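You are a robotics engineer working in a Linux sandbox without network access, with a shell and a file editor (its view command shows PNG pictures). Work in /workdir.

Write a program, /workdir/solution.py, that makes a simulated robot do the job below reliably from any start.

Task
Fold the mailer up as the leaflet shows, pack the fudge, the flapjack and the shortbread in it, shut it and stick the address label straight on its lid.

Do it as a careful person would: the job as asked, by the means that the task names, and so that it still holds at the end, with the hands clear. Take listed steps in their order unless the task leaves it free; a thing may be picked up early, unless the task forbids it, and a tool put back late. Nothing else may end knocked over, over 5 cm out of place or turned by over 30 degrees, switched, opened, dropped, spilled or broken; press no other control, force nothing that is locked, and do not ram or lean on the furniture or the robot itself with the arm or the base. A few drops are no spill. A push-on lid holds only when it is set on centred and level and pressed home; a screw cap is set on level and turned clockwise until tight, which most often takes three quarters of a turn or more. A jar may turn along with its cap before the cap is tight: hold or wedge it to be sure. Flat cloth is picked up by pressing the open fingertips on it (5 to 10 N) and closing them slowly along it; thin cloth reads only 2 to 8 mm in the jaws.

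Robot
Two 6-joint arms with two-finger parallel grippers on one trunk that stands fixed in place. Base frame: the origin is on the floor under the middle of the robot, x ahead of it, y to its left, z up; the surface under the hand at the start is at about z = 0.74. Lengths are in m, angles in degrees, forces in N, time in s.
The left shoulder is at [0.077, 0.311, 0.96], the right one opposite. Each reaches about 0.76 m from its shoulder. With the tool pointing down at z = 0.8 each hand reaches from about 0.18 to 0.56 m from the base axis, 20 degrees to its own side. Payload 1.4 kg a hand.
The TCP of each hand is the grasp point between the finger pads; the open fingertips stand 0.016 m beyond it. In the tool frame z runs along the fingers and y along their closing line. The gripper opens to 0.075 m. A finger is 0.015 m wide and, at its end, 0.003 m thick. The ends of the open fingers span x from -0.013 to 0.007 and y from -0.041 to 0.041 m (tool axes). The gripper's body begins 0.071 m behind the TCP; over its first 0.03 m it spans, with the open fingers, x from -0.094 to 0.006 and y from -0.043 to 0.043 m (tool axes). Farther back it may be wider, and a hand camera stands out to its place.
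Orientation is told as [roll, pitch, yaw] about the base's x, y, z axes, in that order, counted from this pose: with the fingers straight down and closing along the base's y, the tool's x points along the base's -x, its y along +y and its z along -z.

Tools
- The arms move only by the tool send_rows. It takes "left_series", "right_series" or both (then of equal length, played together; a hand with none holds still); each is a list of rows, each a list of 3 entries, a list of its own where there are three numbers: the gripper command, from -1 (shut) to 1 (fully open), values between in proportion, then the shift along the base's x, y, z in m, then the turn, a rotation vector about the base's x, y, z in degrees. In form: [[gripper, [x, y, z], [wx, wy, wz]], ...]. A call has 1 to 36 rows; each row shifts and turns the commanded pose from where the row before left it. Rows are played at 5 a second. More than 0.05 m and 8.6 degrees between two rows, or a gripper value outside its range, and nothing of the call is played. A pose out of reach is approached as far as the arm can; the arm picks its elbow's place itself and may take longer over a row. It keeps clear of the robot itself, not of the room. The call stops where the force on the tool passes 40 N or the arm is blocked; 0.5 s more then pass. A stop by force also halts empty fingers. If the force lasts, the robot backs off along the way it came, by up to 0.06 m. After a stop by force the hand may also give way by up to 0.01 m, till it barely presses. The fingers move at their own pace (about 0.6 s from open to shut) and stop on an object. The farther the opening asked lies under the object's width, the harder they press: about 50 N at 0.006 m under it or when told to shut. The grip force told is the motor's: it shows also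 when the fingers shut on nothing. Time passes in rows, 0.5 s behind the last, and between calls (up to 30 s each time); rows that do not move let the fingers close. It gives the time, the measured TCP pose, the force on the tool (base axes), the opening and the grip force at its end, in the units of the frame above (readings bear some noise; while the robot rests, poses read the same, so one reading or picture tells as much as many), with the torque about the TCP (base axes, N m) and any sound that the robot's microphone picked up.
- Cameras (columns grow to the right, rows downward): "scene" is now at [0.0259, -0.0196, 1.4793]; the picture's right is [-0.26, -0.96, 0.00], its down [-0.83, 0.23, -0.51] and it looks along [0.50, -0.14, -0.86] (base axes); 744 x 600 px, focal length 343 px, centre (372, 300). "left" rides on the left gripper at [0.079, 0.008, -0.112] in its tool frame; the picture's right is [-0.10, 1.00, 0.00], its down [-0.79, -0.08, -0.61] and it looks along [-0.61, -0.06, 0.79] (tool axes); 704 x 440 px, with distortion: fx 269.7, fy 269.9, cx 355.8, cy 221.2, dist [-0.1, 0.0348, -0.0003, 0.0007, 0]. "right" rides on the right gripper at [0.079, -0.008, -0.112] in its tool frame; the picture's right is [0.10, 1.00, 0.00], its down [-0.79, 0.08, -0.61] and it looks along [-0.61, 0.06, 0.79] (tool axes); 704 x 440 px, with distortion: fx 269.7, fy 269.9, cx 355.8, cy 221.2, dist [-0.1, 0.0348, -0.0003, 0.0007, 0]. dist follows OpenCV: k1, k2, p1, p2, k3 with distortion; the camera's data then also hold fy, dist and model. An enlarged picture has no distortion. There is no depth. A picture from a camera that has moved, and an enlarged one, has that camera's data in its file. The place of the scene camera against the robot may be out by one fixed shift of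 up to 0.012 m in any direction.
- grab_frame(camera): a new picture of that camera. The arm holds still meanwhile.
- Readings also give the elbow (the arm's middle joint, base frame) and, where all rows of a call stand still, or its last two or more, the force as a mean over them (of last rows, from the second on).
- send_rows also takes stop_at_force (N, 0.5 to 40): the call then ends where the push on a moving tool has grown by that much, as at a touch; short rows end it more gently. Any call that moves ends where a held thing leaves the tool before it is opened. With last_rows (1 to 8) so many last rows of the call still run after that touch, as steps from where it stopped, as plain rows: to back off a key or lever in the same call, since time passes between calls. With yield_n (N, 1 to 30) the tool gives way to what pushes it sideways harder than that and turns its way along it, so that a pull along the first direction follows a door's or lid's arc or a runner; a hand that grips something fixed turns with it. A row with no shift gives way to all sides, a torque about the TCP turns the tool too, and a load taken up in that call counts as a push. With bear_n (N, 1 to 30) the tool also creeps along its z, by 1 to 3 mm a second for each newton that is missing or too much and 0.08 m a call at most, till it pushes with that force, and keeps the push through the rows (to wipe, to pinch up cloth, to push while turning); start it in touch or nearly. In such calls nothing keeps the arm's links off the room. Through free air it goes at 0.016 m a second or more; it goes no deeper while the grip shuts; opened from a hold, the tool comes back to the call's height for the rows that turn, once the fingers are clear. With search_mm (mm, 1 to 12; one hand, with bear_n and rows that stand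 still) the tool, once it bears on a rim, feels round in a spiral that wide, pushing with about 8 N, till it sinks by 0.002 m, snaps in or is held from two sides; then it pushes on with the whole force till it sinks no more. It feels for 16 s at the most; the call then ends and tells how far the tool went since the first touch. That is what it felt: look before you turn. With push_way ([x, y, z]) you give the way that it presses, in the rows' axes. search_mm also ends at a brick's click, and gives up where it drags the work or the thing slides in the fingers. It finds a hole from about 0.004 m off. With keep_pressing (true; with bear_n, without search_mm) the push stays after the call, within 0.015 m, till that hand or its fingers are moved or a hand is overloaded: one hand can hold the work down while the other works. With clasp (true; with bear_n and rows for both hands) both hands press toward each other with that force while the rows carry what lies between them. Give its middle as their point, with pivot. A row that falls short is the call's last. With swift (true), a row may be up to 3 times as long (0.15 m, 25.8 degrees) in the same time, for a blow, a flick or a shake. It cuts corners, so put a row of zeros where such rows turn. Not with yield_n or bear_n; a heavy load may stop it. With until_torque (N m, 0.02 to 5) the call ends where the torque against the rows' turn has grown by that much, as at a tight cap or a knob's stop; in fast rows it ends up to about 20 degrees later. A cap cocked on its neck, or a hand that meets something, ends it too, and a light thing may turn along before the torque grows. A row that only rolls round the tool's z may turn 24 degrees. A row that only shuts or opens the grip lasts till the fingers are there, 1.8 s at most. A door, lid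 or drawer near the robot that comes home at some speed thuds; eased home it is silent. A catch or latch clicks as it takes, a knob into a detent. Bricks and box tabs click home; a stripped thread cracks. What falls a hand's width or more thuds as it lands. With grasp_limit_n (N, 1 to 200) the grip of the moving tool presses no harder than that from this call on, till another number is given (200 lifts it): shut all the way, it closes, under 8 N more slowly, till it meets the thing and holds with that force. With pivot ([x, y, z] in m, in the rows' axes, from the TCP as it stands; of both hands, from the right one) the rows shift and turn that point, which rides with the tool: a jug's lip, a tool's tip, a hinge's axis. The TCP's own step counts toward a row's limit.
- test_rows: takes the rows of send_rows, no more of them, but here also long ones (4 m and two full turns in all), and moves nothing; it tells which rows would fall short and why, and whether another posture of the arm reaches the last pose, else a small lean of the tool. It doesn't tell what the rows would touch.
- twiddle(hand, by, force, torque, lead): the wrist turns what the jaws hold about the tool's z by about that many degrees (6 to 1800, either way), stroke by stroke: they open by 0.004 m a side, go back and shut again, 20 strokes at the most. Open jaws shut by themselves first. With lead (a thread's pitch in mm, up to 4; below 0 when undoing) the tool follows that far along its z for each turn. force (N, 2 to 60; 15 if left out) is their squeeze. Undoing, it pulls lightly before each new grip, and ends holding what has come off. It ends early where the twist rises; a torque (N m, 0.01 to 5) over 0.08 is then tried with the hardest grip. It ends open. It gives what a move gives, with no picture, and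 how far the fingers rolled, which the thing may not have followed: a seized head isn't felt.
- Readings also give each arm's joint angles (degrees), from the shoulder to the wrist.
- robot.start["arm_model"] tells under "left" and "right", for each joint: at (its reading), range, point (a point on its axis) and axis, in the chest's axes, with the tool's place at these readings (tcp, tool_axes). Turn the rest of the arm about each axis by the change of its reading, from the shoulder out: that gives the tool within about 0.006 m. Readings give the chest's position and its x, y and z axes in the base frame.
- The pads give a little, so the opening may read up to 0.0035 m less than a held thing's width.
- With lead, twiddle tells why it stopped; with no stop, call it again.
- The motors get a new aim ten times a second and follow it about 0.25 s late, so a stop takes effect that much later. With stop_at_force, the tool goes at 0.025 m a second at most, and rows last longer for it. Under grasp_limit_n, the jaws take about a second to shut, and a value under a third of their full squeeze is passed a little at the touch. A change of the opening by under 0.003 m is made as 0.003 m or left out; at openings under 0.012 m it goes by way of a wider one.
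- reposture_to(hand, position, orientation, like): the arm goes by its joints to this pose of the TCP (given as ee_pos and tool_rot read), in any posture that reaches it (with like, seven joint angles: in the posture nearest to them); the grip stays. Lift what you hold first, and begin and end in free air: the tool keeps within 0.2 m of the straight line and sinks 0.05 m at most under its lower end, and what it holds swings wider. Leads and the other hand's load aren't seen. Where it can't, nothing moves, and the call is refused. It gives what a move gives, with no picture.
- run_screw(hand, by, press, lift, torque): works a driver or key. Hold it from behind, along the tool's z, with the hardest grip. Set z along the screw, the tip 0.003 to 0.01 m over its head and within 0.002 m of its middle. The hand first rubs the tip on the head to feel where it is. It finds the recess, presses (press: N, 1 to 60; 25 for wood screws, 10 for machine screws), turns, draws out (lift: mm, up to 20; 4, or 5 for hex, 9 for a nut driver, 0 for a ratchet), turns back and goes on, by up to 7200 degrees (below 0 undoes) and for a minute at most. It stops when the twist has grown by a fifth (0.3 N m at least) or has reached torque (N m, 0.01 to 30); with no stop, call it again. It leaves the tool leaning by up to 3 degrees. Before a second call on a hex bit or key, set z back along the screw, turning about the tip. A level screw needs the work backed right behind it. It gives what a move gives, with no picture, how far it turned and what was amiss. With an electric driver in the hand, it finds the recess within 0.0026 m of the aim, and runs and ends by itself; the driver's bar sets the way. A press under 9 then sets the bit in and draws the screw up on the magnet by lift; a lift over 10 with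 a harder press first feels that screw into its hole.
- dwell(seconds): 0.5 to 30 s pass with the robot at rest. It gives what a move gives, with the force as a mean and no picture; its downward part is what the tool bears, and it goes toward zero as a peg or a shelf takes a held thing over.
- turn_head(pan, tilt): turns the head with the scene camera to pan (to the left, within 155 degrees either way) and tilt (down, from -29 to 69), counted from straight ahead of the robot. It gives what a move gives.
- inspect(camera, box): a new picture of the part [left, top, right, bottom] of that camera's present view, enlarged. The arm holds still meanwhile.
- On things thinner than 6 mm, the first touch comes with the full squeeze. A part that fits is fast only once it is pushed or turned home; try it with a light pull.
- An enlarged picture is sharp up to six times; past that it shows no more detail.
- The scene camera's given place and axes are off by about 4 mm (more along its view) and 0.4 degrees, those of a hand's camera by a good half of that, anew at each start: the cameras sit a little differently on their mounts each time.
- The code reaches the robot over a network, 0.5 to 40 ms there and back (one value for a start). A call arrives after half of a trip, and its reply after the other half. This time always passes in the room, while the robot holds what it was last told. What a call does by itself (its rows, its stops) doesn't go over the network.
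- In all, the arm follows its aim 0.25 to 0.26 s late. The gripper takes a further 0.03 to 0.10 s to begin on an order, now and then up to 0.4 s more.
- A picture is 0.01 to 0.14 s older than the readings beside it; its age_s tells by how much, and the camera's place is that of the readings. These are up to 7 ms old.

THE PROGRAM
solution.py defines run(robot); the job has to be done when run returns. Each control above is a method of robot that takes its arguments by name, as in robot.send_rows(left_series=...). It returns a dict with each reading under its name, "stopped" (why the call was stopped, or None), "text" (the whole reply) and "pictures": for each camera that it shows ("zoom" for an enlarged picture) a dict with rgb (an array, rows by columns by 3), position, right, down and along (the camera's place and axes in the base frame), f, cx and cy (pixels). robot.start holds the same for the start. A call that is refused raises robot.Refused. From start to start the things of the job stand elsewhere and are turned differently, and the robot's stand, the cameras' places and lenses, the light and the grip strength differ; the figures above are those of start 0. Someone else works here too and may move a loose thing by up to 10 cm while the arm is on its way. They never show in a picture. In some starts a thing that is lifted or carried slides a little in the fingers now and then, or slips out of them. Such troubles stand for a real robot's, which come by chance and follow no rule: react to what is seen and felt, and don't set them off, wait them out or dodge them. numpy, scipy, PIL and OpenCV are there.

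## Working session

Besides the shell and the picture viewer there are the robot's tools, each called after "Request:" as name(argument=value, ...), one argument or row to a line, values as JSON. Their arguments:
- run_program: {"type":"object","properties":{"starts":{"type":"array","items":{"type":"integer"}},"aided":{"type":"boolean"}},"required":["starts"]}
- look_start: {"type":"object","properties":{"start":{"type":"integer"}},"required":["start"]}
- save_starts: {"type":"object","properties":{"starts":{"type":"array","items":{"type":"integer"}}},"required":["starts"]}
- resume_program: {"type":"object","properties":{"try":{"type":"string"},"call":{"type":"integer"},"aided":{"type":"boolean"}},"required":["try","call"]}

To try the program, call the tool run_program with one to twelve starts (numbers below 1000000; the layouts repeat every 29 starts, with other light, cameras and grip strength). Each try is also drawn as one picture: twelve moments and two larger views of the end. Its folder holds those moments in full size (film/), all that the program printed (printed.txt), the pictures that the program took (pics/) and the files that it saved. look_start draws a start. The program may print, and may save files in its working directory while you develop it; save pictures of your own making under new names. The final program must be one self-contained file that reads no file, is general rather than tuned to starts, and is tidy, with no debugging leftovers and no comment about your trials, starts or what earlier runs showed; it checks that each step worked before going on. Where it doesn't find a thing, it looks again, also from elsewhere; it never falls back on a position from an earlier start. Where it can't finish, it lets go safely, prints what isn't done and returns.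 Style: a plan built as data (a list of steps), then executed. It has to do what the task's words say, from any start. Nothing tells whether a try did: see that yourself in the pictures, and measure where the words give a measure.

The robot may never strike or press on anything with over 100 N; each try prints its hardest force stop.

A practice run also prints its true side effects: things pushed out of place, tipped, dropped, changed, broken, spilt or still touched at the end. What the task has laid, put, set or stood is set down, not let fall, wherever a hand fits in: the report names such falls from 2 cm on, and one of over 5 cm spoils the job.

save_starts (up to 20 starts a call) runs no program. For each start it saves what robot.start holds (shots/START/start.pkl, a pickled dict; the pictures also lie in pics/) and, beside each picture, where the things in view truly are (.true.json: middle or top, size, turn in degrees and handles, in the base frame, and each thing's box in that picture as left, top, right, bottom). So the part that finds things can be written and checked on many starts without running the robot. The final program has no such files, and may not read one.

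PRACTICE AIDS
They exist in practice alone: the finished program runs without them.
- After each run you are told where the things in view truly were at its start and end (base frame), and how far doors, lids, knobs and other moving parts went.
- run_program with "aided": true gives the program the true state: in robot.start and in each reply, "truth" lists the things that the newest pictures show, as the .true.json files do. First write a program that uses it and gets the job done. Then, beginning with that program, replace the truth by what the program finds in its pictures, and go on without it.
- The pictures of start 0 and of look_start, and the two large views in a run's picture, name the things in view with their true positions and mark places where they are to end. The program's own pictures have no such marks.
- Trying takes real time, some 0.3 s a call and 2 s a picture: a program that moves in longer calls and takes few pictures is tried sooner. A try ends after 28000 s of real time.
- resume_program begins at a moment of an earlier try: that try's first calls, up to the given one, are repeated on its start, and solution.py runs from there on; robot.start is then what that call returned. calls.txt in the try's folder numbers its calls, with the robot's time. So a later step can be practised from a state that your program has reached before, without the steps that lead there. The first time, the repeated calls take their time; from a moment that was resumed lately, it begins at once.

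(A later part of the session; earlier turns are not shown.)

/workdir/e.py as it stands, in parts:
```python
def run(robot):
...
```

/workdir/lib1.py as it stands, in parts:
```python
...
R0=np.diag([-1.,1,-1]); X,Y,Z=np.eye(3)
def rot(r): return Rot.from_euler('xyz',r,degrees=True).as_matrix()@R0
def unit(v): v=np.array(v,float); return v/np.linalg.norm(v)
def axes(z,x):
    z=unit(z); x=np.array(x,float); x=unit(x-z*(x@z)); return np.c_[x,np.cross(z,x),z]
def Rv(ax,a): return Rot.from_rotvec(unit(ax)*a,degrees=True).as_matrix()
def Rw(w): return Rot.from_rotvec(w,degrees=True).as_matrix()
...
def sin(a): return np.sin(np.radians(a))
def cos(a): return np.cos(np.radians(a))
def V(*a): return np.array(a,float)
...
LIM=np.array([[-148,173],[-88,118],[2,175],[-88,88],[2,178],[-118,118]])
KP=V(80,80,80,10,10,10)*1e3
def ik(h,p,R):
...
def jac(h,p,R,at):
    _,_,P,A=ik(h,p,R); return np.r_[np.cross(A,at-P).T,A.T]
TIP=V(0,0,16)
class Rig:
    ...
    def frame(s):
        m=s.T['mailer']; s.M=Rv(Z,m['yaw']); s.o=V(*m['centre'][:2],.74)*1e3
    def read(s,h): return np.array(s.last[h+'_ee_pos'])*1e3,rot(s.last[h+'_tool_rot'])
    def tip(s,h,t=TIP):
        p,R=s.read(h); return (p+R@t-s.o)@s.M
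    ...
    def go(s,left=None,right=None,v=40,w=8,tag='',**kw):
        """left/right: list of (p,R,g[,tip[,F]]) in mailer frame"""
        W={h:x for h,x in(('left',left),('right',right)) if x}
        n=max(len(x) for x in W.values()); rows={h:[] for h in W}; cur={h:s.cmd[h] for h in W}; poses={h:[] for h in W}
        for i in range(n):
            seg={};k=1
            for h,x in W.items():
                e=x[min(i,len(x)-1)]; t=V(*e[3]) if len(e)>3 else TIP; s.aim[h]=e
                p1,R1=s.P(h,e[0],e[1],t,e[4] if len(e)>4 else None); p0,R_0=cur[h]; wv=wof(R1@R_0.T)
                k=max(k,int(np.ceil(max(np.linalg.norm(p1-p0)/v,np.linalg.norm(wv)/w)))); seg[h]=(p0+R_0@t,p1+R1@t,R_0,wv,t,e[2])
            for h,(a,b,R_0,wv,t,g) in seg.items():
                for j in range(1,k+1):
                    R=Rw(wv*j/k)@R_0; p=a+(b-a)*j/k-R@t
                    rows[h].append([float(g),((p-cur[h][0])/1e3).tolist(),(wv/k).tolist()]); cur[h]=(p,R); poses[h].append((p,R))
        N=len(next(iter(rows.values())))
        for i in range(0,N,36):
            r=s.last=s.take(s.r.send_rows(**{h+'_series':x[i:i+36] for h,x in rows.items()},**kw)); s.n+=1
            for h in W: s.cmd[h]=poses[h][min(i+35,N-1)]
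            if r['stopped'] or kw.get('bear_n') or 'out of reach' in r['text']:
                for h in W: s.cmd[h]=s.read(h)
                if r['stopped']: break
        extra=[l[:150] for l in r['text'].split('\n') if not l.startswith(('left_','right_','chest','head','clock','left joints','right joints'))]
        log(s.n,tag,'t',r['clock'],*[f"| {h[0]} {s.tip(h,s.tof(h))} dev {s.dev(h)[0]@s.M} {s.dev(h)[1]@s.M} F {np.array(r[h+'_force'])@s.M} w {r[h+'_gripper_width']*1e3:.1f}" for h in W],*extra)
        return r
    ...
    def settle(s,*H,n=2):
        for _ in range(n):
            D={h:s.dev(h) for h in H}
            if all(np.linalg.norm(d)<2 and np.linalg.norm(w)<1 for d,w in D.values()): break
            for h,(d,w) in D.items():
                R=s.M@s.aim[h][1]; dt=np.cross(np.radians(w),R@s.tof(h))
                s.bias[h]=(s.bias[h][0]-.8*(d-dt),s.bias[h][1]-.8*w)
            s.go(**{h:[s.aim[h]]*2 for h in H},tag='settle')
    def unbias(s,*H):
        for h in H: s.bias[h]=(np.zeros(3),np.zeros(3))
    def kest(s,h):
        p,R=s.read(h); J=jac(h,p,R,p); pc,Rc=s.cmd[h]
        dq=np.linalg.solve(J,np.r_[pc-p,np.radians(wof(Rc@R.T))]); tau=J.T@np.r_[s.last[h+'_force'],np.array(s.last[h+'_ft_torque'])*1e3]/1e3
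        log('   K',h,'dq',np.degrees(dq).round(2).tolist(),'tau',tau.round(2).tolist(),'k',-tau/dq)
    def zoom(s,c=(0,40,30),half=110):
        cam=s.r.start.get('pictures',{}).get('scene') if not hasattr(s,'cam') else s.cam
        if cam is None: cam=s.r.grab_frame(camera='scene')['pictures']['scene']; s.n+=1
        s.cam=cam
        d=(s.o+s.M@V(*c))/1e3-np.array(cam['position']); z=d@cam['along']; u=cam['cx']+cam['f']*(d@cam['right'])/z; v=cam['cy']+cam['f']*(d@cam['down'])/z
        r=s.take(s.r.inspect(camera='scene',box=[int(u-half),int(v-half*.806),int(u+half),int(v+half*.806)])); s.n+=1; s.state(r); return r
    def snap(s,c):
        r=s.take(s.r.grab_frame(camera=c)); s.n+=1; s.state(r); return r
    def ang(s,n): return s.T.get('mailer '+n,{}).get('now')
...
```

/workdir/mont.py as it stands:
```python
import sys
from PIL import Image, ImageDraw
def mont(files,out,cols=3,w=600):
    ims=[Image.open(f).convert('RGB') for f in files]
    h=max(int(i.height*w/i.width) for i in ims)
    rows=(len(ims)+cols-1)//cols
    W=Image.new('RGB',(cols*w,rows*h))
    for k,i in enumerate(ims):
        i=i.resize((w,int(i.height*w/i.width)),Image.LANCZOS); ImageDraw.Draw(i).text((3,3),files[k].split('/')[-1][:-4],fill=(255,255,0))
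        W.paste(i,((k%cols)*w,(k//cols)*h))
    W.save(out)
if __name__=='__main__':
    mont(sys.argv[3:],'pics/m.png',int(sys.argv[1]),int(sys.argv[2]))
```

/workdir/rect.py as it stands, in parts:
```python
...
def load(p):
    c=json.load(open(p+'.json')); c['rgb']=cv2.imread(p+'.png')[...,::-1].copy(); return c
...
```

```bash
cd /workdir
cat > mock.py <<'E'
import sys,pickle,json,numpy as np,os
os.makedirs('/tmp/mock',exist_ok=True); os.chdir('/tmp/mock'); sys.path.insert(0,'/workdir')
from lib1 import *
SP=np.load('/workdir/spheres.npy'); LK=SP[:,0].astype(int)
def spheres(h,p,R):
    _,_,P,A=ik(h,p,R); b,sh,e,w,c,_=P; l=A[1]; k=A[4]; u=unit(c-w); fa=unit(w-e)
    F=[(p,R),(c,np.c_[k,l,u]),(w,np.c_[np.cross(fa,l),l,fa])]
    return np.array([F[i][0]+F[i][1]@s[1:4] for i,s in zip(LK,SP)])
def gap(PL,PR):
    a,b=spheres('left',*PL),spheres('right',*PR); return (np.linalg.norm(a[:,None]-b[None],axis=-1)-SP[:,4][:,None]-SP[:,4]).min()
def plate(h,p,R):
    a=spheres(h,p,R); d=np.c_[np.maximum(a[:,0]-156,0),np.maximum(abs(a[:,1])-400,0),np.maximum(abs(a[:,2]-885)-25,0)]
    return (np.linalg.norm(d,axis=1)-SP[:,4])[:16].min()
class Mock:
    class Refused(Exception): pass
    def __init__(s,n,pose=None):
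        s.start=pickle.load(open(f'/workdir/shots/{n}/start.pkl','rb')); T={}
        for c in('scene','left','right'):
            for x in json.load(open(f'/workdir/shots/{n}/pics/000_{c}.true.json'))['things']: T[x['name']]=x
        if pose: T['mailer']['centre'][:2]=pose[:2]; T['mailer']['yaw']=pose[2]
        s.start['truth']=list(T.values()); s.st=dict(s.start); s.n=0
        s.P={h:(np.array(s.st[h+'_ee_pos'])*1e3,rot(s.st[h+'_tool_rot'])) for h in('left','right')}
    def send_rows(s,left_series=None,right_series=None,**k):
        s.n+=1; W={h:x for h,x in(('left',left_series),('right',right_series)) if x}; w={}
        def low(k,v,lim):
            if v<lim: w[k]=min(w.get(k,1e9),round(v))
        for i in range(len(next(iter(W.values())))):
            for h,rows in W.items():
                g,d,r=rows[i]; p,R=s.P[h]; p=p+np.array(d)*1e3; R=Rw(r)@R; s.P[h]=p,R
                j,m,_,_=ik(h,p,R); low(h+' reach',m,10); low(h+' plate',plate(h,p,R),20)
                for q in range(6): low(h+' j%d'%(q+1),min(j[q]-LIM[q,0],LIM[q,1]-j[q]),5)
            low('gap',gap(s.P['left'],s.P['right']),25)
        if w: print(s.n,getattr(s,'tag',''),w)
        for h in W:
            p,R=s.P[h]; p=p+Z*max(0,740-(p+R@TIP)[2]); s.st[h+'_ee_pos']=list(p/1e3); s.st[h+'_tool_rot']=list(Rot.from_matrix(R@R0).as_euler('xyz',degrees=True))
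        s.st['text']=''; return dict(s.st)
    def grab_frame(s,**k): s.n+=1; return dict(s.st)
    inspect=dwell=turn_head=grab_frame
if __name__=='__main__':
    import solution; solution.run(Mock(int(sys.argv[1]),[float(x) for x in sys.argv[2:5]] or None))
E
sed -i "s/r=s.last=s.take(s.r.send_rows/s.r.tag=tag if hasattr(s.r,'st') else None; r=s.last=s.take(s.r.send_rows/; s/s.r.tag=tag if hasattr(s.r,'st') else None;/hasattr(s.r,'st') and setattr(s.r,'tag',tag);/" lib1.py; grep -n "send_rows" lib1.py
cat > d.py <<'E'
from mock import *
M=Rv(Z,-90)
for cx in(380,420):
  o=V(cx,-30,740)
  def P(h,p,R,F=None):
    R=M@R; q=o+M@V(*p); p=q-R@TIP
    if F is not None:
        J=jac(h,p,R,q); dq=J[:3].T@(M@V(*F))/KP; d=jac(h,p,R,p)@dq; p=p+d[:3]; R=Rw(np.degrees(d[3:]))@R
    return p,R
  for hz in([-.45,.1,-1],[-.6,.3,-1],[-.7,0,-1],[-.8,.3,-1]):
   for hx in([1,-.5,0],[-1,-1,0],[0,-1,0],[1,1,0]):
    H=P('right',[0,25,3],axes(hz,hx),[0,0,-22]); out=[]
    for side in(0,15,25):
        Q=Rv(Y,-side)@axes(-Z,-X); A=P('left',[-25,-130,0],Rv(X,4)@Q,[0,9,0]); B=P('left',[-25,-110,49],Rv(X,-10)@Q,[0,8.5,-4])
        out+=[gap(A,H),gap(B,H)]
    print(cx,hz,hx,np.round(out),ik('right',*H)[0][3:],round(ik('right',*H)[1]))
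E
python3 d.py
```

```text
73:            hasattr(s.r,'st') and setattr(s.r,'tag',tag); r=s.last=s.take(s.r.send_rows(**{h+'_series':x[i:i+36] for h,x in rows.items()},**kw)); s.n+=1
380 [-0.45, 0.1, -1] [1, -0.5, 0] [  6. -50.   7. -23.  29.  -4.] [ 23.5  77.3 -25.9] 146
380 [-0.45, 0.1, -1] [-1, -1, 0] [ -1. -23.  -2.   9.   4.   7.] [19.7 82.8 70.1] 161
380 [-0.45, 0.1, -1] [0, -1, 0] [ 24. -33.  43.  -3.  61.  30.] [22.4 81.2 30.4] 141
380 [-0.45, 0.1, -1] [1, 1, 0] [-43. -57. -20. -31.  -7. -10.] [ 19.   74.7 -95.6] 194
380 [-0.6, 0.3, -1] [1, -0.5, 0] [-38. -38.  -2. -22.  11.  -1.] [  7.   77.4 -24.6] 196
380 [-0.6, 0.3, -1] [-1, -1, 0] [  2. -30.  27.  17.  25.  35.] [ 2.8 81.3 71.1] 204
380 [-0.6, 0.3, -1] [0, -1, 0] [ -5. -30.  36.   5.  48.  26.] [ 5.8 80.4 34.8] 190
380 [-0.6, 0.3, -1] [1, 1, 0] [-46. -44. -24. -10.   1.  13.] [  1.3  75.5 -93.6] 233
380 [-0.7, 0, -1] [1, -0.5, 0] [ 19. -37.  37.  -5.  50.  28.] [ 20.5  68.7 -25.8] 146
380 [-0.7, 0, -1] [-1, -1, 0] [ 14. -12.  18.  15.  24.  15.] [16.9 73.8 64.1] 150
380 [-0.7, 0, -1] [0, -1, 0] [ 30. -15.  62.  18.  69.  49.] [19.3 72.2 26.2] 136
380 [-0.7, 0, -1] [1, 1, 0] [-29. -29.  12.  -8.  15.   8.] [  15.8   66.2 -100.7] 200
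380 [-0.8, 0.3, -1] [1, -0.5, 0] [-28. -32.  15.  -4.  30.  16.] [  0.8  71.9 -23.1] 207
380 [-0.8, 0.3, -1] [-1, -1, 0] [ 17. -23.  30.  27.  26.  37.] [-3.5 75.1 68.9] 206
380 [-0.8, 0.3, -1] [0, -1, 0] [  8. -27.  48.  19.  58.  45.] [-0.7 74.4 35.3] 196
380 [-0.8, 0.3, -1] [1, 1, 0] [-30. -33. -13.  -2.   7.  28.] [ -5.4  69.9 -95.4] 243
420 [-0.45, 0.1, -1] [1, -0.5, 0] [ -3. -40.   4. -23.  23.  -4.] [ 30.2  76.5 -28.6] 109
420 [-0.45, 0.1, -1] [-1, -1, 0] [ -9. -30.  -1.   6.   7.   6.] [26.6 82.4 67.8] 121
420 [-0.45, 0.1, -1] [0, -1, 0] [ 18. -34.  35.  -4.  56.  32.] [29.5 80.6 28. ] 102
420 [-0.45, 0.1, -1] [1, 1, 0] [-51. -56. -21. -27. -12.  -8.] [ 25.2  74.1 -98.9] 158
420 [-0.6, 0.3, -1] [1, -0.5, 0] [-46. -43.  -5. -19.   7.  -6.] [ 13.1  76.2 -27.3] 160
420 [-0.6, 0.3, -1] [-1, -1, 0] [  3. -25.  25.  21.  23.  38.] [ 9.4 80.6 69. ] 165
420 [-0.6, 0.3, -1] [0, -1, 0] [ -9. -30.  29.   6.  45.  24.] [12.2 79.5 32.6] 151
420 [-0.6, 0.3, -1] [1, 1, 0] [-36. -37. -27.  -7.  -4.  16.] [  7.6  74.2 -96.8] 198
420 [-0.7, 0, -1] [1, -0.5, 0] [ 12. -33.  32.  -5.  45.  29.] [ 28.1  68.2 -28.4] 107
420 [-0.7, 0, -1] [-1, -1, 0] [  9. -18.  17.  12.  21.  14.] [24.9 73.4 62. ] 110
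420 [-0.7, 0, -1] [0, -1, 0] [ 30. -27.  48.  17.  65.  51.] [27.4 71.7 24. ] 96
420 [-0.7, 0, -1] [1, 1, 0] [-33. -31.   7. -13.   5.   5.] [  22.9   65.7 -103.8] 162
420 [-0.8, 0.3, -1] [1, -0.5, 0] [-30. -28.  10.  -5.  23.  14.] [  7.4  70.7 -25.6] 169
420 [-0.8, 0.3, -1] [-1, -1, 0] [ 11. -17.  26.  35.  24.  41.] [ 3.7 74.4 66.8] 166
420 [-0.8, 0.3, -1] [0, -1, 0] [  7. -25.  38.  23.  55.  45.] [ 6.3 73.5 33.1] 157
420 [-0.8, 0.3, -1] [1, 1, 0] [-44. -19. -13.  14.  14.  41.] [  1.6  68.7 -98.4] 207
```

```bash
cd /workdir; cat > e.py <<'E'
def park(g):
    M,o=g.M,g.o; g.M=np.eye(3); g.o=np.zeros(3); D=axes(-Z,-X); g.unbias('left','right')
    g.go(left=[([300,330,960],D,-1)],right=[([300,-330,960],D,-1)],tag='park'); g.M,g.o=M,o
def lift(g,h,H,n,L,Q,t,P,Qf,top,lean,follow,tag):
    H=V(*H); n=V(*n); ax=np.cross(n,Z)
    def pt(r,a,dz=0,F=None): return (H+n*r*cos(a)+Z*(r*sin(a)+dz),Rv(ax,a*follow-lean)@Q,-1,t,F)
    g.go(**{h:[pt(L+10,0,60),pt(L+10,0,15)]},tag=tag+' over'); g.settle(h)
    g.go(**{h:[pt(L+10,0,0,-4*Z)]*2},v=8,tag='down'); z0=g.tip(h,t)[2]; g.kest(h)
    g.go(**{h:[pt(L+10,0,z0,-1*Z),pt(L,0,z0,-P*n-1*Z),pt(L,0,z0,-P*n-1*Z)]},v=8,tag='push'); g.kest(h)
    L=(g.tip(h,t)-H)@n; g.snap(h)
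    path=[]
    for a in np.arange(0,top+1,5.):
        rad=n*cos(a)+Z*sin(a); tan=Z*cos(a)-n*sin(a)
        path.append(pt(L,a,z0,-P*rad+tan*(Qf*min(1,a/20)+.5)))
    g.go(**{h:path},v=10,w=8,tag='arc'); g.kest(h); g.snap(h)
    g.go(**{h:[pt(L+20,top,0),pt(L+35,top,40)]},v=20,tag='off'); g.snap(h)
def run(robot):
    g=Rig(robot); park(g); g.frame(); g.zoom(); g.frame()
    L=axes([-.7,0,-1],[0,-1,0]); Q=Rv(Y,-20)@axes(-Z,-X)
    g.go(right=[([80,20,120],L,-1),([0,25,20],L,-1)],left=[([-100,-130,120],Q,-1)],tag='go'); g.settle('right')
    g.go(right=[([0,25,3],L,-1),([0,25,3],L,-1,TIP,[0,0,-22])]+[([0,25,3],L,-1,TIP,[0,0,-22])],v=10,tag='press'); g.kest('right')
    lift(g,'left',[-25,-61,0],[0,-1,0],69,Q,V(3,0,16),9,3,45,4,.3,'FRONT')
    g.go(right=[([0,25,3],L,-1),([80,20,120],L,-1)],tag='up'); park(g)
    g.zoom()
    print(g.ang('front wall'))
E
cat lib1.py e.py > solution.py; for s in 19 14; do python3 mock.py $s 2>/dev/null; done
```

```text
9 arc {'gap': 23}
11 off {'gap': 15}
13 up {'gap': 22}
0.0
9 arc {'gap': 23}
0.0
```

Request:
run_program(
  starts=[19],
  aided=true,
)

```text
start 19: the program ran to its end; ended at 24 s after 17 calls; force stops 1, the hardest at 40 N; side effects: none; picture: runs/015_start19/film.png
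truly, at the start (base frame, m): mailer middle [0.4, -0.084, 0.741], turned -85.0 degrees; fudge middle [0.374, 0.257, 0.756], turned -100.0 degrees; mailer inside top [0.404, -0.084, 0.743], turned -85.0 degrees; flapjack middle [0.46, 0.247, 0.756], turned -97.0 degrees; shortbread middle [0.547, 0.237, 0.756], turned -94.0 degrees; address label middle [0.432, -0.418, 0.815], turned -95.0 degrees; mailer right outer wall middle [0.412, -0.217, 0.741], turned to 0.0 degrees (shut 90.0, open 0.0); mailer right front ear middle [0.317, -0.215, 0.741], turned to -0.0 degrees (shut 90.0, open 0.0); orange t-shirt middle [0.371, 0.461, 0.751], its own corners (two of the hem, then the upper outer ends) [[0.49, 0.485, 0.753], [0.488, 0.42, 0.749], [0.402, 0.391, 0.749], [0.403, 0.534, 0.751]], the middle of its top edge [0.496, 0.464, 0.748], 27% lying open; mailer right wall top middle [0.416, -0.254, 0.741], turned to 0.0 degrees (shut 90.0, open 0.0); mailer right inner wall middle [0.42, -0.291, 0.741], turned to 0.0 degrees (shut 90.0, open 0.0); mailer front wall middle [0.304, -0.093, 0.741], turned to 0.0 degrees (shut 90.0, open 0.0); mailer right back ear middle [0.506, -0.197, 0.741], turned to 0.0 degrees (shut 90.0, open 0.0); mailer back wall middle [0.495, -0.075, 0.741], turned to -0.0 degrees (shut 90.0, open 0.0); label feeder middle [0.47, -0.422, 0.777], turned -95.0 degrees; mailer right lid wing middle [0.601, -0.178, 0.741], turned to 0.0 degrees (shut 90.0, open 0.0)
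truly, at the end (base frame, m): mailer middle [0.407, -0.082, 0.742], turned -87.0 degrees; fudge middle [0.374, 0.257, 0.756], turned -100.0 degrees; mailer inside top [0.411, -0.082, 0.743], turned -87.0 degrees; flapjack middle [0.46, 0.247, 0.756], turned -97.0 degrees; shortbread middle [0.547, 0.237, 0.756], turned -94.0 degrees; address label middle [0.432, -0.418, 0.815], turned -95.0 degrees; home bakes board middle [0.46, 0.247, 0.744], turned -97.0 degrees; orange t-shirt middle [0.371, 0.461, 0.751], its own corners (two of the hem, then the upper outer ends) [[0.49, 0.485, 0.753], [0.488, 0.42, 0.749], [0.402, 0.391, 0.749], [0.403, 0.534, 0.751]], the middle of its top edge [0.496, 0.464, 0.748], 27% lying open; mailer left inner wall middle [0.396, 0.126, 0.742], turned to -0.1 degrees (shut 90.0, open 0.0); mailer right front ear middle [0.318, -0.209, 0.742], turned to 0.0 degrees (shut 90.0, open 0.0); mailer right wall top middle [0.415, -0.253, 0.742], turned to 0.0 degrees (shut 90.0, open 0.0); mailer right inner wall middle [0.417, -0.29, 0.742], turned to -0.0 degrees (shut 90.0, open 0.0); mailer right outer wall middle [0.413, -0.215, 0.742], turned to 0.1 degrees (shut 90.0, open 0.0); mailer left wall top middle [0.398, 0.089, 0.742], turned to -0.1 degrees (shut 90.0, open 0.0); label feeder middle [0.47, -0.422, 0.777], turned -95.0 degrees; mailer left front ear middle [0.306, 0.036, 0.742], turned to 0.0 degrees (shut 90.0, open 0.0)
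truly, parts that move: mailer right outer wall turns from 90 (shut) to 0 (open) degrees: 0 at the start, 0 to 0.1 on the way, 0.1 at the end; mailer right front ear turns from 90 (shut) to 0 (open) degrees: -0 at the start, -0 to -0 on the way, 0 at the end; mailer right wall top turns from 90 (shut) to 0 (open) degrees: 0 at the start, 0 to 0 on the way, 0 at the end; mailer right inner wall turns from 90 (shut) to 0 (open) degrees: 0 at the start, 0 to 0 on the way, -0 at the end; mailer front wall turns from 90 (shut) to 0 (open) degrees: 0 at the start, -0.4 to 0 on the way, -0.4 at the end; mailer right back ear turns from 90 (shut) to 0 (open) degrees: 0 at the start, 0 to 0 on the way, 0 at the end; mailer back wall turns from 90 (shut) to 0 (open) degrees: -0 at the start, -0 to 0.1 on the way, 0.1 at the end; mailer right lid wing turns from 90 (shut) to 0 (open) degrees: 0 at the start, 0 to 0 on the way, 0 at the end
solution.py:97: RuntimeWarning: divide by zero encountered in divide
  log('   K',h,'dq',np.degrees(dq).round(2).tolist(),'tau',tau.round(2).tolist(),'k',-tau/dq)
-0.4
```

```bash
cd /workdir; for r in $(ls -d runs/* | tail -1); do echo $r; cat $r/log.txt; done
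```

```text
runs/015_start19
1 park t 1.8 | l [300.4 330.3 959.5] dev [ 0.4  0.3 -0.5] [ 0.1 -0.1 -0.3] F [-0.6  0.8 -1.3] w 0.0 | r [ 301.8 -329.7  959. ] dev [ 1.8  0.3 -1. ] [-0.2 -0.3 -0.1] F [6.3 1.5 2.4] w 0.0
2    truth M [0. 0. 1.] yaw -85.0 tilt 0
3 go t 5.3 | l [-102.1 -128.2  120.9] dev [-2.1  1.8  0.9] [0.2 0.2 0.5] F [2.  1.  0.8] w 0.0 | r [ 2.1 26.  22.4] dev [2.1 1.  2.4] [ 0.1  0.  -0.3] F [-1.3  6.5 -2. ] w 0.0
4 settle t 6.2 | r [-1.1 25.2 20.6] dev [-1.1  0.2  0.6] [0.3 0.1 0.2] F [ 0.8 -0.9  0.6] w 0.0
5 press t 9.2 | r [ 0.6 24.7  0.4] dev [ 0.6 -0.3 -2.6] [-1.3 -1.4 -0.6] F [ 3.5 -3.2 25.9] w 0.0
   K right dq [0.03, 5.8, 4.03, -3.75, -12.64, -3.83] tau [-0.76, -9.33, -3.28, 1.28, 2.37, 0.47] k [1401.3   92.3   46.6   19.5   10.7    7.1]
6 FRONT over t 10.7 | l [ -22.5 -141.7   19.3] dev [ 2.5 -1.7  4.3] [-0.2 -0.2 -0.1] F [ 6.2  2.5 -1. ] w 0.0
7 settle t 11.6 | l [ -24.1 -141.2   16.1] dev [ 0.9 -1.2  1.1] [-0.2 -0.2  0.1] F [ 0.5 -1.1  1.3] w 0.0
8 down t 13.1 | l [ -29.9 -142.2    4.7] dev [-4.9 -2.2  4.7] [-0.4  1.   0.1] F [-2.1 -1.5 10.6] w 0.0
   K left dq [0.22, 2.42, 1.02, -1.45, -0.01, 0.22] tau [-0.16, -3.54, -1.28, 0.32, -0.0, -0.11] k [ 41.6  83.7  71.5  12.6 -14.3  28.3]
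9 push t 16.2 | l [ -28.4 -130.3    5.2] dev [-3.4 -0.3  0.4] [0.6 0.5 0.2] F [ -6.4 -12.7   6.1] w 0.0
   K left dq [2.93, 0.56, -1.22, -5.66, 7.88, 2.79] tau [-3.7, -0.32, 2.94, 2.31, -1.48, -0.57] k [ 72.4  33.2 138.2  23.4  10.8  11.8]
10    truth M [0. 0. 1.] yaw -85.0 tilt 0
11 arc t 18.2 | l [ -36.1 -135.1   16.5] dev [-11.1 -25.1 -37.2] [4.  2.1 0.1] F [-0.2 -0.8  0.1] w 0.0 stops so far: 1, the hardest at 40 N stopped in row 8 (right hand): the force on the tool passed its limit at 40 N (the readings are from after the stop); the commanded pose is now the me
   K left dq [0.0, -0.0, 0.0, 0.0, -0.0, -0.0] tau [-0.25, 0.19, 0.31, 0.25, -0.19, -0.11] k [ inf  inf -inf -inf -inf -inf]
12    truth M [-1.4  7.1  2. ] yaw -87.0 tilt 0
13 off t 19.9 | l [ -22.7 -123.8  107.9] dev [ 2.3 10.9 -5.9] [ 2.8 -0.6 -0.1] F [ 0.5  0.5 -2.2] w 0.0 stops so far: 1, the hardest at 40 N
14    truth M [-1.4  7.1  2. ] yaw -87.0 tilt 0
15 up t 21.8 | r [ 37.2  46.1 191.9] dev [-42.8  26.1  71.9] [ 0.7 13.3 -1.6] F [-1.5 -6.1 -2.4] w 0.0 stops so far: 1, the hardest at 40 N
16 park t 24.4 | l [305.4 290.7 948.7] dev [  5.4 -39.3 -11.3] [ 0.5 -2.2 -9. ] F [-4.  -0.4 -3.5] w 0.0 | r [ 340.7 -268.1 1024.1] dev [40.7 61.9 64.1] [17.9 -2.3 -0.4] F [8.2 0.6 2.5] w 0.0 right hand out of reach, approached as far as the arm can: row 10 (row 10: joint 4 at its end (1 is at the shoulder); short by 0.006 m and 1.0 degrees stops so far: 1, the hardest at 40 N
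17    truth M [-1.4  7.1  2. ] yaw -87.0 tilt 0
```

```bash
cd /workdir; r=runs/015_start19; ls $r/film $r/pics; cat $r/calls.txt | cut -c1-200; python3 mont.py 2 700 $r/pics/010_left.png $r/pics/012_left.png $r/film/$(ls $r/film | sed -n 8p) $r/film/$(ls $r/film | sed -n 9p)
```

```text
runs/015_start19/film:
00_0s.png
01_0s.png
02_5s.png
03_5s.png
04_11s.png
05_11s.png
06_16s.png
07_16s.png
08_22s.png
09_22s.png
10_24s.png
11_24s.png

runs/015_start19/pics:
000_left.json
000_left.png
000_right.json
000_right.png
000_scene.json
000_scene.png
002_zoom.json
002_zoom.png
013_left.json
013_left.png
015_left.json
015_left.png
017_left.json
017_left.png
021_zoom.json
021_zoom.png
1 1.8 s send_rows
2 1.8 s inspect
3 5.3 s send_rows
4 6.2 s send_rows
5 9.2 s send_rows
6 10.7 s send_rows
7 11.6 s send_rows
8 13.1 s send_rows
9 16.2 s send_rows
10 16.2 s grab_frame
11 18.2 s send_rows
12 18.2 s grab_frame
13 19.9 s send_rows
14 19.9 s grab_frame
15 21.8 s send_rows
16 24.4 s send_rows
17 24.4 s inspectTraceback (most recent call last):
  File "/workdir/mont.py", line 13, in <module>
    mont(sys.argv[3:],'pics/m.png',int(sys.argv[1]),int(sys.argv[2]))
    ~~~~^^^^^^^^^^^^^^^^^^^^^^^^^^^^^^^^^^^^^^^^^^^^^^^^^^^^^^^^^^^^^
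  File "/workdir/mont.py", line 4, in mont
    ims=[Image.open(f).convert('RGB') for f in files]
         ~~~~~~~~~~^^^
    fp = builtins.open(filename, "rb")
FileNotFoundError: [Errno 2] No such file or directory: 'runs/015_start19/pics/010_left.png'
```

View /workdir/pics/m.png

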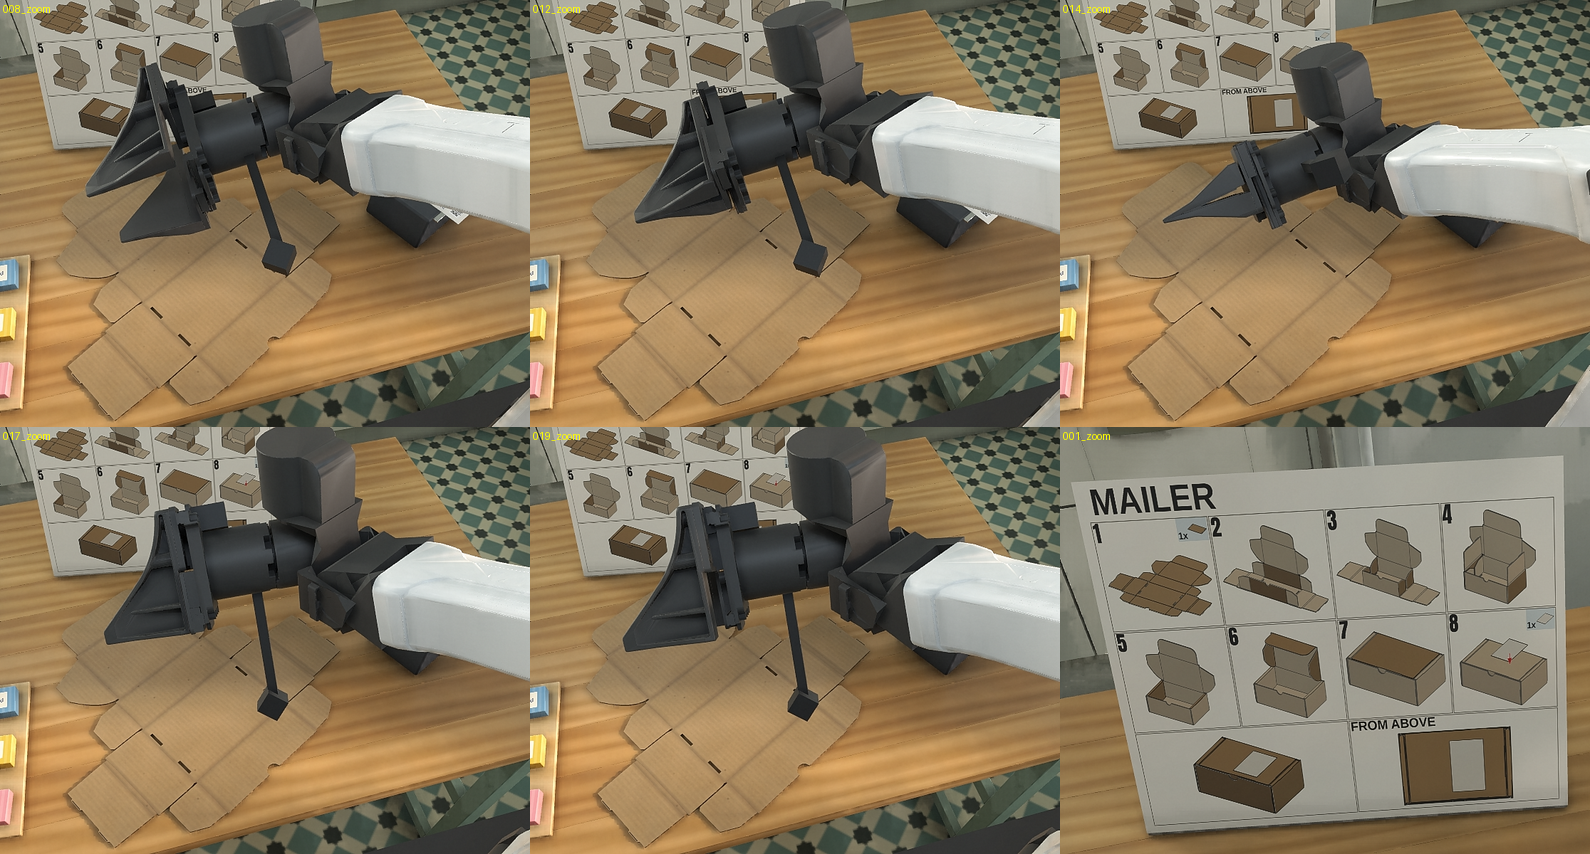

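```bash
cd /workdir; sed -i "s/^if __name__=='__main__':/if __name__=='__main__':\n    import os\n    if os.path.exists('pics\/m.png'): os.remove('pics\/m.png')/" mont.py; r=runs/015_start19; python3 mont.py 2 600 $r/pics/013_left.png $r/film/06_16s.png
```

```text
(no output)
```

View /workdir/pics/m.png

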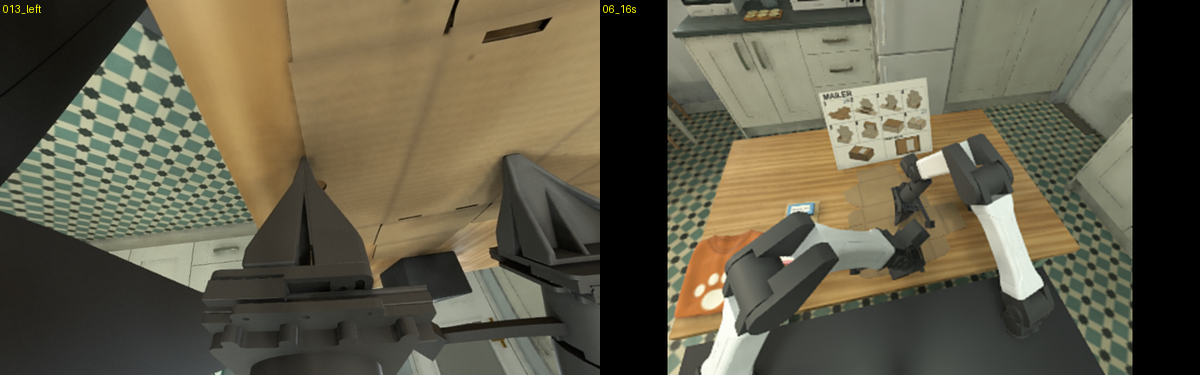

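```bash
cd /workdir
python3 - <<'E'
s=open('/workdir/lib1.py').read()
s=s.replace("""                for h in W: s.cmd[h]=s.read(h)
""","""                for h in (s.cmd if r['stopped'] and 'force' in r['stopped'] else W): s.cmd[h]=s.read(h)
""").replace("KP=V(80,80,80,10,10,10)","KP=V(80,80,80,20,10,10)").replace("'k',-tau/dq)","'k',-tau/(dq+1e-9))")
s=s.replace("""w {r[h+'_gripper_width']*1e3:.1f}" for h in W],*extra)""","""w {r[h+'_gripper_width']*1e3:.1f}/{r[h+'_grasp_force']:.0f}" for h in W],*[f"| {h[0]}F {np.array(r[h+'_force'])@s.M}" for h in s.cmd if h not in W and len(s.aim.get(h,()))>4],*extra)""")
open('/workdir/lib1.py','w').write(s)
s=open('/workdir/mock.py').read()
s=s.replace("LK=SP[:,0].astype(int)","""SP=np.r_[SP[6:7],SP[9:],[[0,x,y,-84,15] for x in(-82,-57,-32,-7) for y in(-30,0,30)],[[0,-2,0,10,6],[0,-8,0,-10,12],[0,-12,0,-35,17],[0,-35,0,-45,19],[0,-12,0,-58,20],[0,-60,0,-60,20],[0,10,0,-125,6],[0,35,0,-122,6],[0,58,0,-120,6],[0,85,0,-116,16]]]; LK=SP[:,0].astype(int)""").replace("-SP[:,4])[:16].min()","-SP[:,4])[LK<2].min()")
open('/workdir/mock.py','w').write(s)
E
cat > ops.py <<'E'
def park(g,*H):
    M,o=g.M,g.o; g.M=np.eye(3); g.o=np.zeros(3); D=axes(-Z,-X); H=H or('left','right'); g.unbias(*H)
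    g.go(**{h:[([300,330*SG[h],960],D,-1)] for h in H},tag='park'); g.M,g.o=M,o
SG={'left':1,'right':-1}
def grip(w): return float(np.clip(w/37.5-1,-1,1))
def stroke(g,h,H,n,Q,L,top,N=16,P=10,tag='',back=22):
    """H hinge point, n outward, Q upright tool axes, L reach of the flap's edge"""
    H=V(*H); n=V(*n); ax=np.cross(n,Z); s=np.sign(Q[:,1]@-n); t=V(-2,s*39,16); mid=V(-2,0,16)
    p=H+n*(L+5-76.5)+3*Z
    R=lambda a:Rv(ax,a)@Q
    g.go(**{h:[(p+Z*80,R(-2),1,t),(p+Z*30,R(-2),1,t)]},tag=tag+' over'); g.settle(h); g.snap(h)
    pm=p+n*39-1.5*Z
    g.go(**{h:[(pm,R(-2.5),1,mid),(pm,R(-2.5),1,mid,-N*Z),(pm,R(-2.5),1,mid,-N*Z)]},v=10,tag='down'); g.kest(h)
    g.go(**{h:[(pm,R(-2.5),-1,mid,-N*Z)]*6},tag='close',grasp_limit_n=P); g.snap(h)
    t=V(-2,s*(g.last[h+'_gripper_width']*500+1.5),16); p=g.tip(h,t)
    g.go(**{h:[(p,R(a),-1,t,-N*Z) for a in np.r_[np.arange(0,top,6),top,top]]},v=15,w=6.1,tag='tilt'); g.kest(h); g.snap(h)
    g.go(**{h:[(p,R(top-back),-1,t,-N*Z),(p,R(top-back),-1,t,-4*Z)]+[(p,R(top-back),1,t,-4*Z)]*3+[(p+n*4+Z*10,R(top-back),1,t),(p+Z*80,R(0),1,t)]},v=15,tag='back'); g.snap(h)
E
cat > e.py <<'E'
def run(robot):
    g=Rig(robot); park(g); g.frame(); g.zoom(); g.frame()
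    Q=axes(-Z,-X)
    for i in range(2):
        a=g.ang('front wall') or 0
        stroke(g,'left',[-40,-61.3,0],-Y,Q,68.7*cos(a)+1.5*sin(a) if i==0 else 68.7,52,tag='FRONT'); g.frame()
    park(g); g.zoom()
    print(g.ang('front wall'))
E
cat lib1.py ops.py e.py > solution.py; for s in "11" "8" "11 .34 .05 -100" "11 .34 -.18 -80" "11 .34 -.18 -100"; do echo $s; python3 mock.py $s 2>/dev/null; done
```

```text
11
8 tilt {'left j4': -16, 'left reach': -14}
10 back {'left reach': 7, 'left j4': -2}
17 tilt {'left j4': -16, 'left reach': -14}
19 back {'left reach': 7, 'left j4': -2}
0.0
8
8 tilt {'left j4': 5}
17 tilt {'left j4': 5}
0.0
11 .34 .05 -100
10 back {'left plate': 18}
19 back {'left plate': 18}
0.0
11 .34 -.18 -80
3 FRONT over {'left reach': -8, 'left j4': -1, 'gap': 22}
5 down {'left reach': 2}
6 close {'left reach': 2}
8 tilt {'left reach': -60, 'left j4': -11}
10 back {'left reach': -43, 'left j4': -7}
12 FRONT over {'left reach': -8, 'left j4': -1, 'gap': 22}
14 down {'left reach': 2}
15 close {'left reach': 2}
17 tilt {'left reach': -60, 'left j4': -11}
19 back {'left reach': -43, 'left j4': -7}
0.0
11 .34 -.18 -100
8 tilt {'left reach': -87, 'left j4': -21}
10 back {'left reach': -64, 'left j4': -16, 'left plate': 20}
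17 tilt {'left reach': -87, 'left j4': -21}
19 back {'left reach': -64, 'left j4': -16, 'left plate': 20}
0.0
```

```bash
cd /workdir; cat > e.py <<'E'
def run(robot):
    g=Rig(robot); park(g); g.frame(); g.zoom(); g.frame()
    h='left' if g.o[1]>0 else 'right'; m=-SG[h]
    Q=axes(-Z,m*X)
    for i in range(2):
        stroke(g,h,[50*m,-61.3,0],-Y,Q,68.7,52,tag='FRONT'); g.frame()
    park(g); g.zoom()
    print(g.ang('front wall'))
E
cat lib1.py ops.py e.py > solution.py; for s in "11" "8" "11 .34 .0 -100" "11 .34 .0 -80" "11 .34 -.18 -80" "11 .34 -.18 -100"; do echo $s; python3 mock.py $s 2>/dev/null; done
```

```text
11
0.0
8
0.0
11 .34 .0 -100
0.0
11 .34 .0 -80
8 tilt {'right j4': 1}
10 back {'right plate': 20}
17 tilt {'right j4': 1}
19 back {'right plate': 20}
0.0
11 .34 -.18 -80
8 tilt {'right plate': 14}
10 back {'right plate': 17}
17 tilt {'right plate': 14}
19 back {'right plate': 17}
0.0
11 .34 -.18 -100
0.0
```

Request:
run_program(
  starts=[11],
  aided=true,
)

```text
start 11: the program ran to its end; ended at 28 s after 25 calls; force stops 0; side effects: none; picture: runs/016_start11/film.png
truly, at the start (base frame, m): mailer middle [0.342, -0.106, 0.741], turned -85.0 degrees; fudge middle [0.335, 0.254, 0.756], turned -86.0 degrees; mailer inside top [0.346, -0.106, 0.743], turned -85.0 degrees; flapjack middle [0.422, 0.264, 0.756], turned -83.0 degrees; shortbread middle [0.508, 0.275, 0.756], turned -80.0 degrees; address label middle [0.362, -0.491, 0.815], turned -59.0 degrees; orange t-shirt middle [0.321, 0.461, 0.751], its own corners (two of the hem, then the upper outer ends) [[0.44, 0.485, 0.753], [0.438, 0.42, 0.749], [0.352, 0.391, 0.749], [0.353, 0.534, 0.751]], the middle of its top edge [0.446, 0.464, 0.748], 27%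 lying open; mailer front wall middle [0.246, -0.114, 0.741], turned to 0.0 degrees (shut 90.0, open 0.0); mailer right front ear middle [0.257, -0.236, 0.741], turned to -0.0 degrees (shut 90.0, open 0.0); mailer right outer wall middle [0.352, -0.239, 0.741], turned to 0.0 degrees (shut 90.0, open 0.0); mailer right wall top middle [0.355, -0.277, 0.741], turned to 0.0 degrees (shut 90.0, open 0.0); mailer back wall middle [0.438, -0.099, 0.741], turned to -0.0 degrees (shut 90.0, open 0.0); mailer right back ear middle [0.446, -0.221, 0.741], turned to 0.0 degrees (shut 90.0, open 0.0); mailer right inner wall middle [0.358, -0.314, 0.741], turned to 0.0 degrees (shut 90.0, open 0.0); mailer left front ear middle [0.237, 0.008, 0.741], turned to -0.0 degrees (shut 90.0, open 0.0); mailer left outer wall middle [0.331, 0.026, 0.741], turned to 0.0 degrees (shut 90.0, open 0.0)
truly, at the end (base frame, m): mailer middle [0.343, -0.107, 0.742], turned -85.0 degrees; fudge middle [0.335, 0.254, 0.756], turned -86.0 degrees; mailer inside top [0.347, -0.107, 0.743], turned -85.0 degrees; flapjack middle [0.422, 0.264, 0.756], turned -83.0 degrees; shortbread middle [0.508, 0.275, 0.756], turned -80.0 degrees; address label middle [0.362, -0.491, 0.815], turned -59.0 degrees; mailer right inner wall middle [0.36, -0.315, 0.742], turned to -0.0 degrees (shut 90.0, open 0.0); mailer right wall top middle [0.357, -0.277, 0.742], turned to -0.0 degrees (shut 90.0, open 0.0); mailer right front ear middle [0.259, -0.237, 0.742], turned to 0.1 degrees (shut 90.0, open 0.0); mailer right outer wall middle [0.354, -0.24, 0.742], turned to 0.0 degrees (shut 90.0, open 0.0); label feeder middle [0.394, -0.471, 0.777], turned -59.0 degrees; orange t-shirt middle [0.321, 0.461, 0.751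], its own corners (two of the hem, then the upper outer ends) [[0.44, 0.485, 0.753], [0.438, 0.42, 0.749], [0.352, 0.391, 0.749], [0.353, 0.534, 0.751]], the middle of its top edge [0.446, 0.464, 0.748], 27% lying open; home bakes board middle [0.422, 0.264, 0.744], turned -83.0 degrees; mailer right back ear middle [0.448, -0.222, 0.742], turned to 0.0 degrees (shut 90.0, open 0.0); mailer front wall middle [0.248, -0.115, 0.742], turned to 0.0 degrees (shut 90.0, open 0.0); mailer left inner wall middle [0.326, 0.1, 0.742], turned to 0.0 degrees (shut 90.0, open 0.0)
truly, parts that move: mailer front wall turns from 90 (shut) to 0 (open) degrees: 0 at the start, -0.3 to 0 on the way, 0 at the end; mailer right front ear turns from 90 (shut) to 0 (open) degrees: -0 at the start, -0 to 0.1 on the way, 0.1 at the end; mailer right outer wall turns from 90 (shut) to 0 (open) degrees: 0 at the start, 0 to 0.1 on the way, 0 at the end; mailer right wall top turns from 90 (shut) to 0 (open) degrees: 0 at the start, 0 to 0 on the way, -0 at the end; mailer back wall turns from 90 (shut) to 0 (open) degrees: -0 at the start, -0 to -0 on the way, -0 at the end; mailer right back ear turns from 90 (shut) to 0 (open) degrees: 0 at the start, 0 to 0 on the way, 0 at the end; mailer right inner wall turns from 90 (shut) to 0 (open) degrees: 0 at the start, 0 to 0 on the way, -0 at the end; mailer left front ear turns from 90 (shut) to 0 (open) degrees: -0 at the start, -0 to 0.1 on the way, 0.1 at the end
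0.0
```

```bash
cd /workdir; for r in $(ls -d runs/* | tail -1); do echo $r; cat $r/log.txt; done
```

```text
runs/016_start11
1 park t 1.6 | l [300.1 332.6 962.4] dev [0.1 2.6 2.4] [ 0.1 -0.4  0. ] F [-0.3  1.7  1.6] w 0.0/41 | r [ 300.2 -330.   959.5] dev [ 0.2 -0.  -0.5] [-0.1 -0.1  0.1] F [0.2 0.8 2.3] w 0.0/40
2    truth M [0. 0. 1.] yaw -85.0 tilt 0
3 FRONT over t 4.9 | r [ 48.7 -58.2  35.3] dev [-1.3  0.3  2.3] [ 0.   0.3 -0.3] F [-0.1 -0.1  3. ] w 74.9/0
4 settle t 5.8 | r [ 50.5 -59.3  32.9] dev [ 0.5 -0.8 -0.1] [-0.2  0.1  0. ] F [ 0.6 -0.5  1.9] w 74.9/0
5    truth M [0. 0. 1.] yaw -85.0 tilt 0
6 down t 7.8 | r [ 49.2 -99.1   1.6] dev [-0.8 -1.6  0.1] [-0.4  0.4  0.5] F [ 2.2 -0.3 13.8] w 74.6/0 right hand out of reach, approached as far as the arm can: row 7 (row 7: the arm would meet the robot's body; short by 0.006 m and 1.0 degrees)
   K right dq [0.0, -0.0, 0.0, 0.0, 0.0, -0.0] tau [-0.42, -2.19, -0.56, 1.01, -0.44, 0.02] k [ 4.2e+08  2.2e+09  5.6e+08 -1.0e+09  4.4e+08 -1.6e+07]
7 close t 8.6 | r [  50.1 -103.8    0.7] dev [ 0.1 -6.3 -0.8] [-1.9  0.3  0.3] F [ 0.3 -1.7 13.7] w 62.1/0 right hand out of reach, approached as far as the arm can: row 1 (row 1: the arm would meet the robot's body; short by 0.024 m and 4.0 degrees)
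8    truth M [0.1 1.  2. ] yaw -85.0 tilt 0
9 tilt t 10.2 | r [ 50.9 -78.9  -1.6] dev [ 1.  -7.7 -2.7] [50.9  0.1  0.5] F [-2.7  1.  21.2] w 40.3/6 right hand out of reach, approached as far as the arm can: row 2 (row 2: the arm would meet the robot's body; short by 0.009 m and 2.0 degrees)
   K right dq [0.0, -0.0, 0.0, -0.0, 0.0, -0.0] tau [0.42, -4.49, -3.15, 0.29, -0.39, -0.06] k [-4.2e+08  4.5e+09  3.1e+09 -2.9e+08  3.9e+08  5.8e+07]
10    truth M [0.2 2.  2. ] yaw -85.0 tilt 0
11 back t 14.2 | r [ 54.9 -82.2  61.2] dev [  5.  -10.9 -19.9] [-2.8  0.6 -0.1] F [ 0.7  3.  -0.3] w 74.9/0
12    truth M [ 2.  -0.2  2. ] yaw -85.0 tilt 0
13 FRONT over t 15.3 | r [ 53.1 -68.9  16.1] dev [  3.1 -10.4 -16.9] [-2.1  0.7  0.1] F [-0.7  1.   3.1] w 74.9/0
14 settle t 16.2 | r [ 53.6 -63.   25.4] dev [ 3.6 -4.5 -7.6] [-1.1  0.  -0.2] F [ 0.5 -0.  -1.3] w 74.9/0
15 settle t 17.1 | r [ 49.8 -57.9  33. ] dev [-0.2  0.6  0. ] [-0.1  0.   0. ] F [ 0.2  1.9 -1.7] w 74.9/0
16    truth M [0. 0. 2.] yaw -85.0 tilt 0
17 down t 19.1 | r [ 47.9 -98.9   1.7] dev [-2.1 -1.4  0.2] [-0.5  0.4  0.2] F [ 0.1  3.2 11.9] w 74.6/0 right hand out of reach, approached as far as the arm can: row 7 (row 7: the arm would meet the robot's body; short by 0.004 m and 1.0 degrees)
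   K right dq [0.0, -0.0, 0.0, 0.0, 0.0, -0.0] tau [-0.4, -2.54, -2.08, 0.08, -0.52, -0.15] k [ 4.0e+08  2.5e+09  2.1e+09 -8.1e+07  5.2e+08  1.5e+08]
18 close t 19.8 | r [  49.1 -102.1    1. ] dev [-0.9 -4.6 -0.5] [-1.5  0.4  0.1] F [-2.9  3.4  9.1] w 65.0/0 right hand out of reach, approached as far as the arm can: row 1 (row 1: the arm would meet the robot's body; short by 0.006 m and 1.0 degrees)
19    truth M [-0.9  1.1  2. ] yaw -85.0 tilt 0
20 tilt t 21.1 | r [ 47.8 -77.2  -0.7] dev [-1.2 -9.2 -2.3] [50.8  0.3  0.3] F [ 1.5  1.8 11.2] w 43.7/1 right hand out of reach, approached as far as the arm can: row 1 (row 1: the arm would meet the robot's body; short by 0.006 m and 2.0 degrees)
   K right dq [0.0, -0.0, 0.0, -0.0, 0.0, -0.0] tau [-0.42, -2.12, -1.19, 0.44, -0.57, -0.13] k [ 4.2e+08  2.1e+09  1.2e+09 -4.4e+08  5.7e+08  1.3e+08]
21    truth M [-0.8  2.1  2. ] yaw -85.0 tilt 0
22 back t 25.1 | r [ 47.1 -70.   88.8] dev [-1.9 -2.   7.2] [-1.  -0.1 -0.2] F [-2.2  4.5 -0.1] w 74.6/0
23    truth M [-0.9  1.1  2. ] yaw -85.0 tilt 0
24 park t 28.3 | l [299.6 332.6 961.8] dev [-0.4  2.6  1.8] [ 0.1 -0.2  0.1] F [1.  0.4 1.5] w 0.0/41 | r [ 289.1 -332.6  951.7] dev [-10.9  -2.6  -8.3] [ 2.8 -0.6 -0.1] F [4.9 1.6 1.9] w 26.8/0
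25    truth M [0. 0. 2.] yaw -85.0 tilt 0
```

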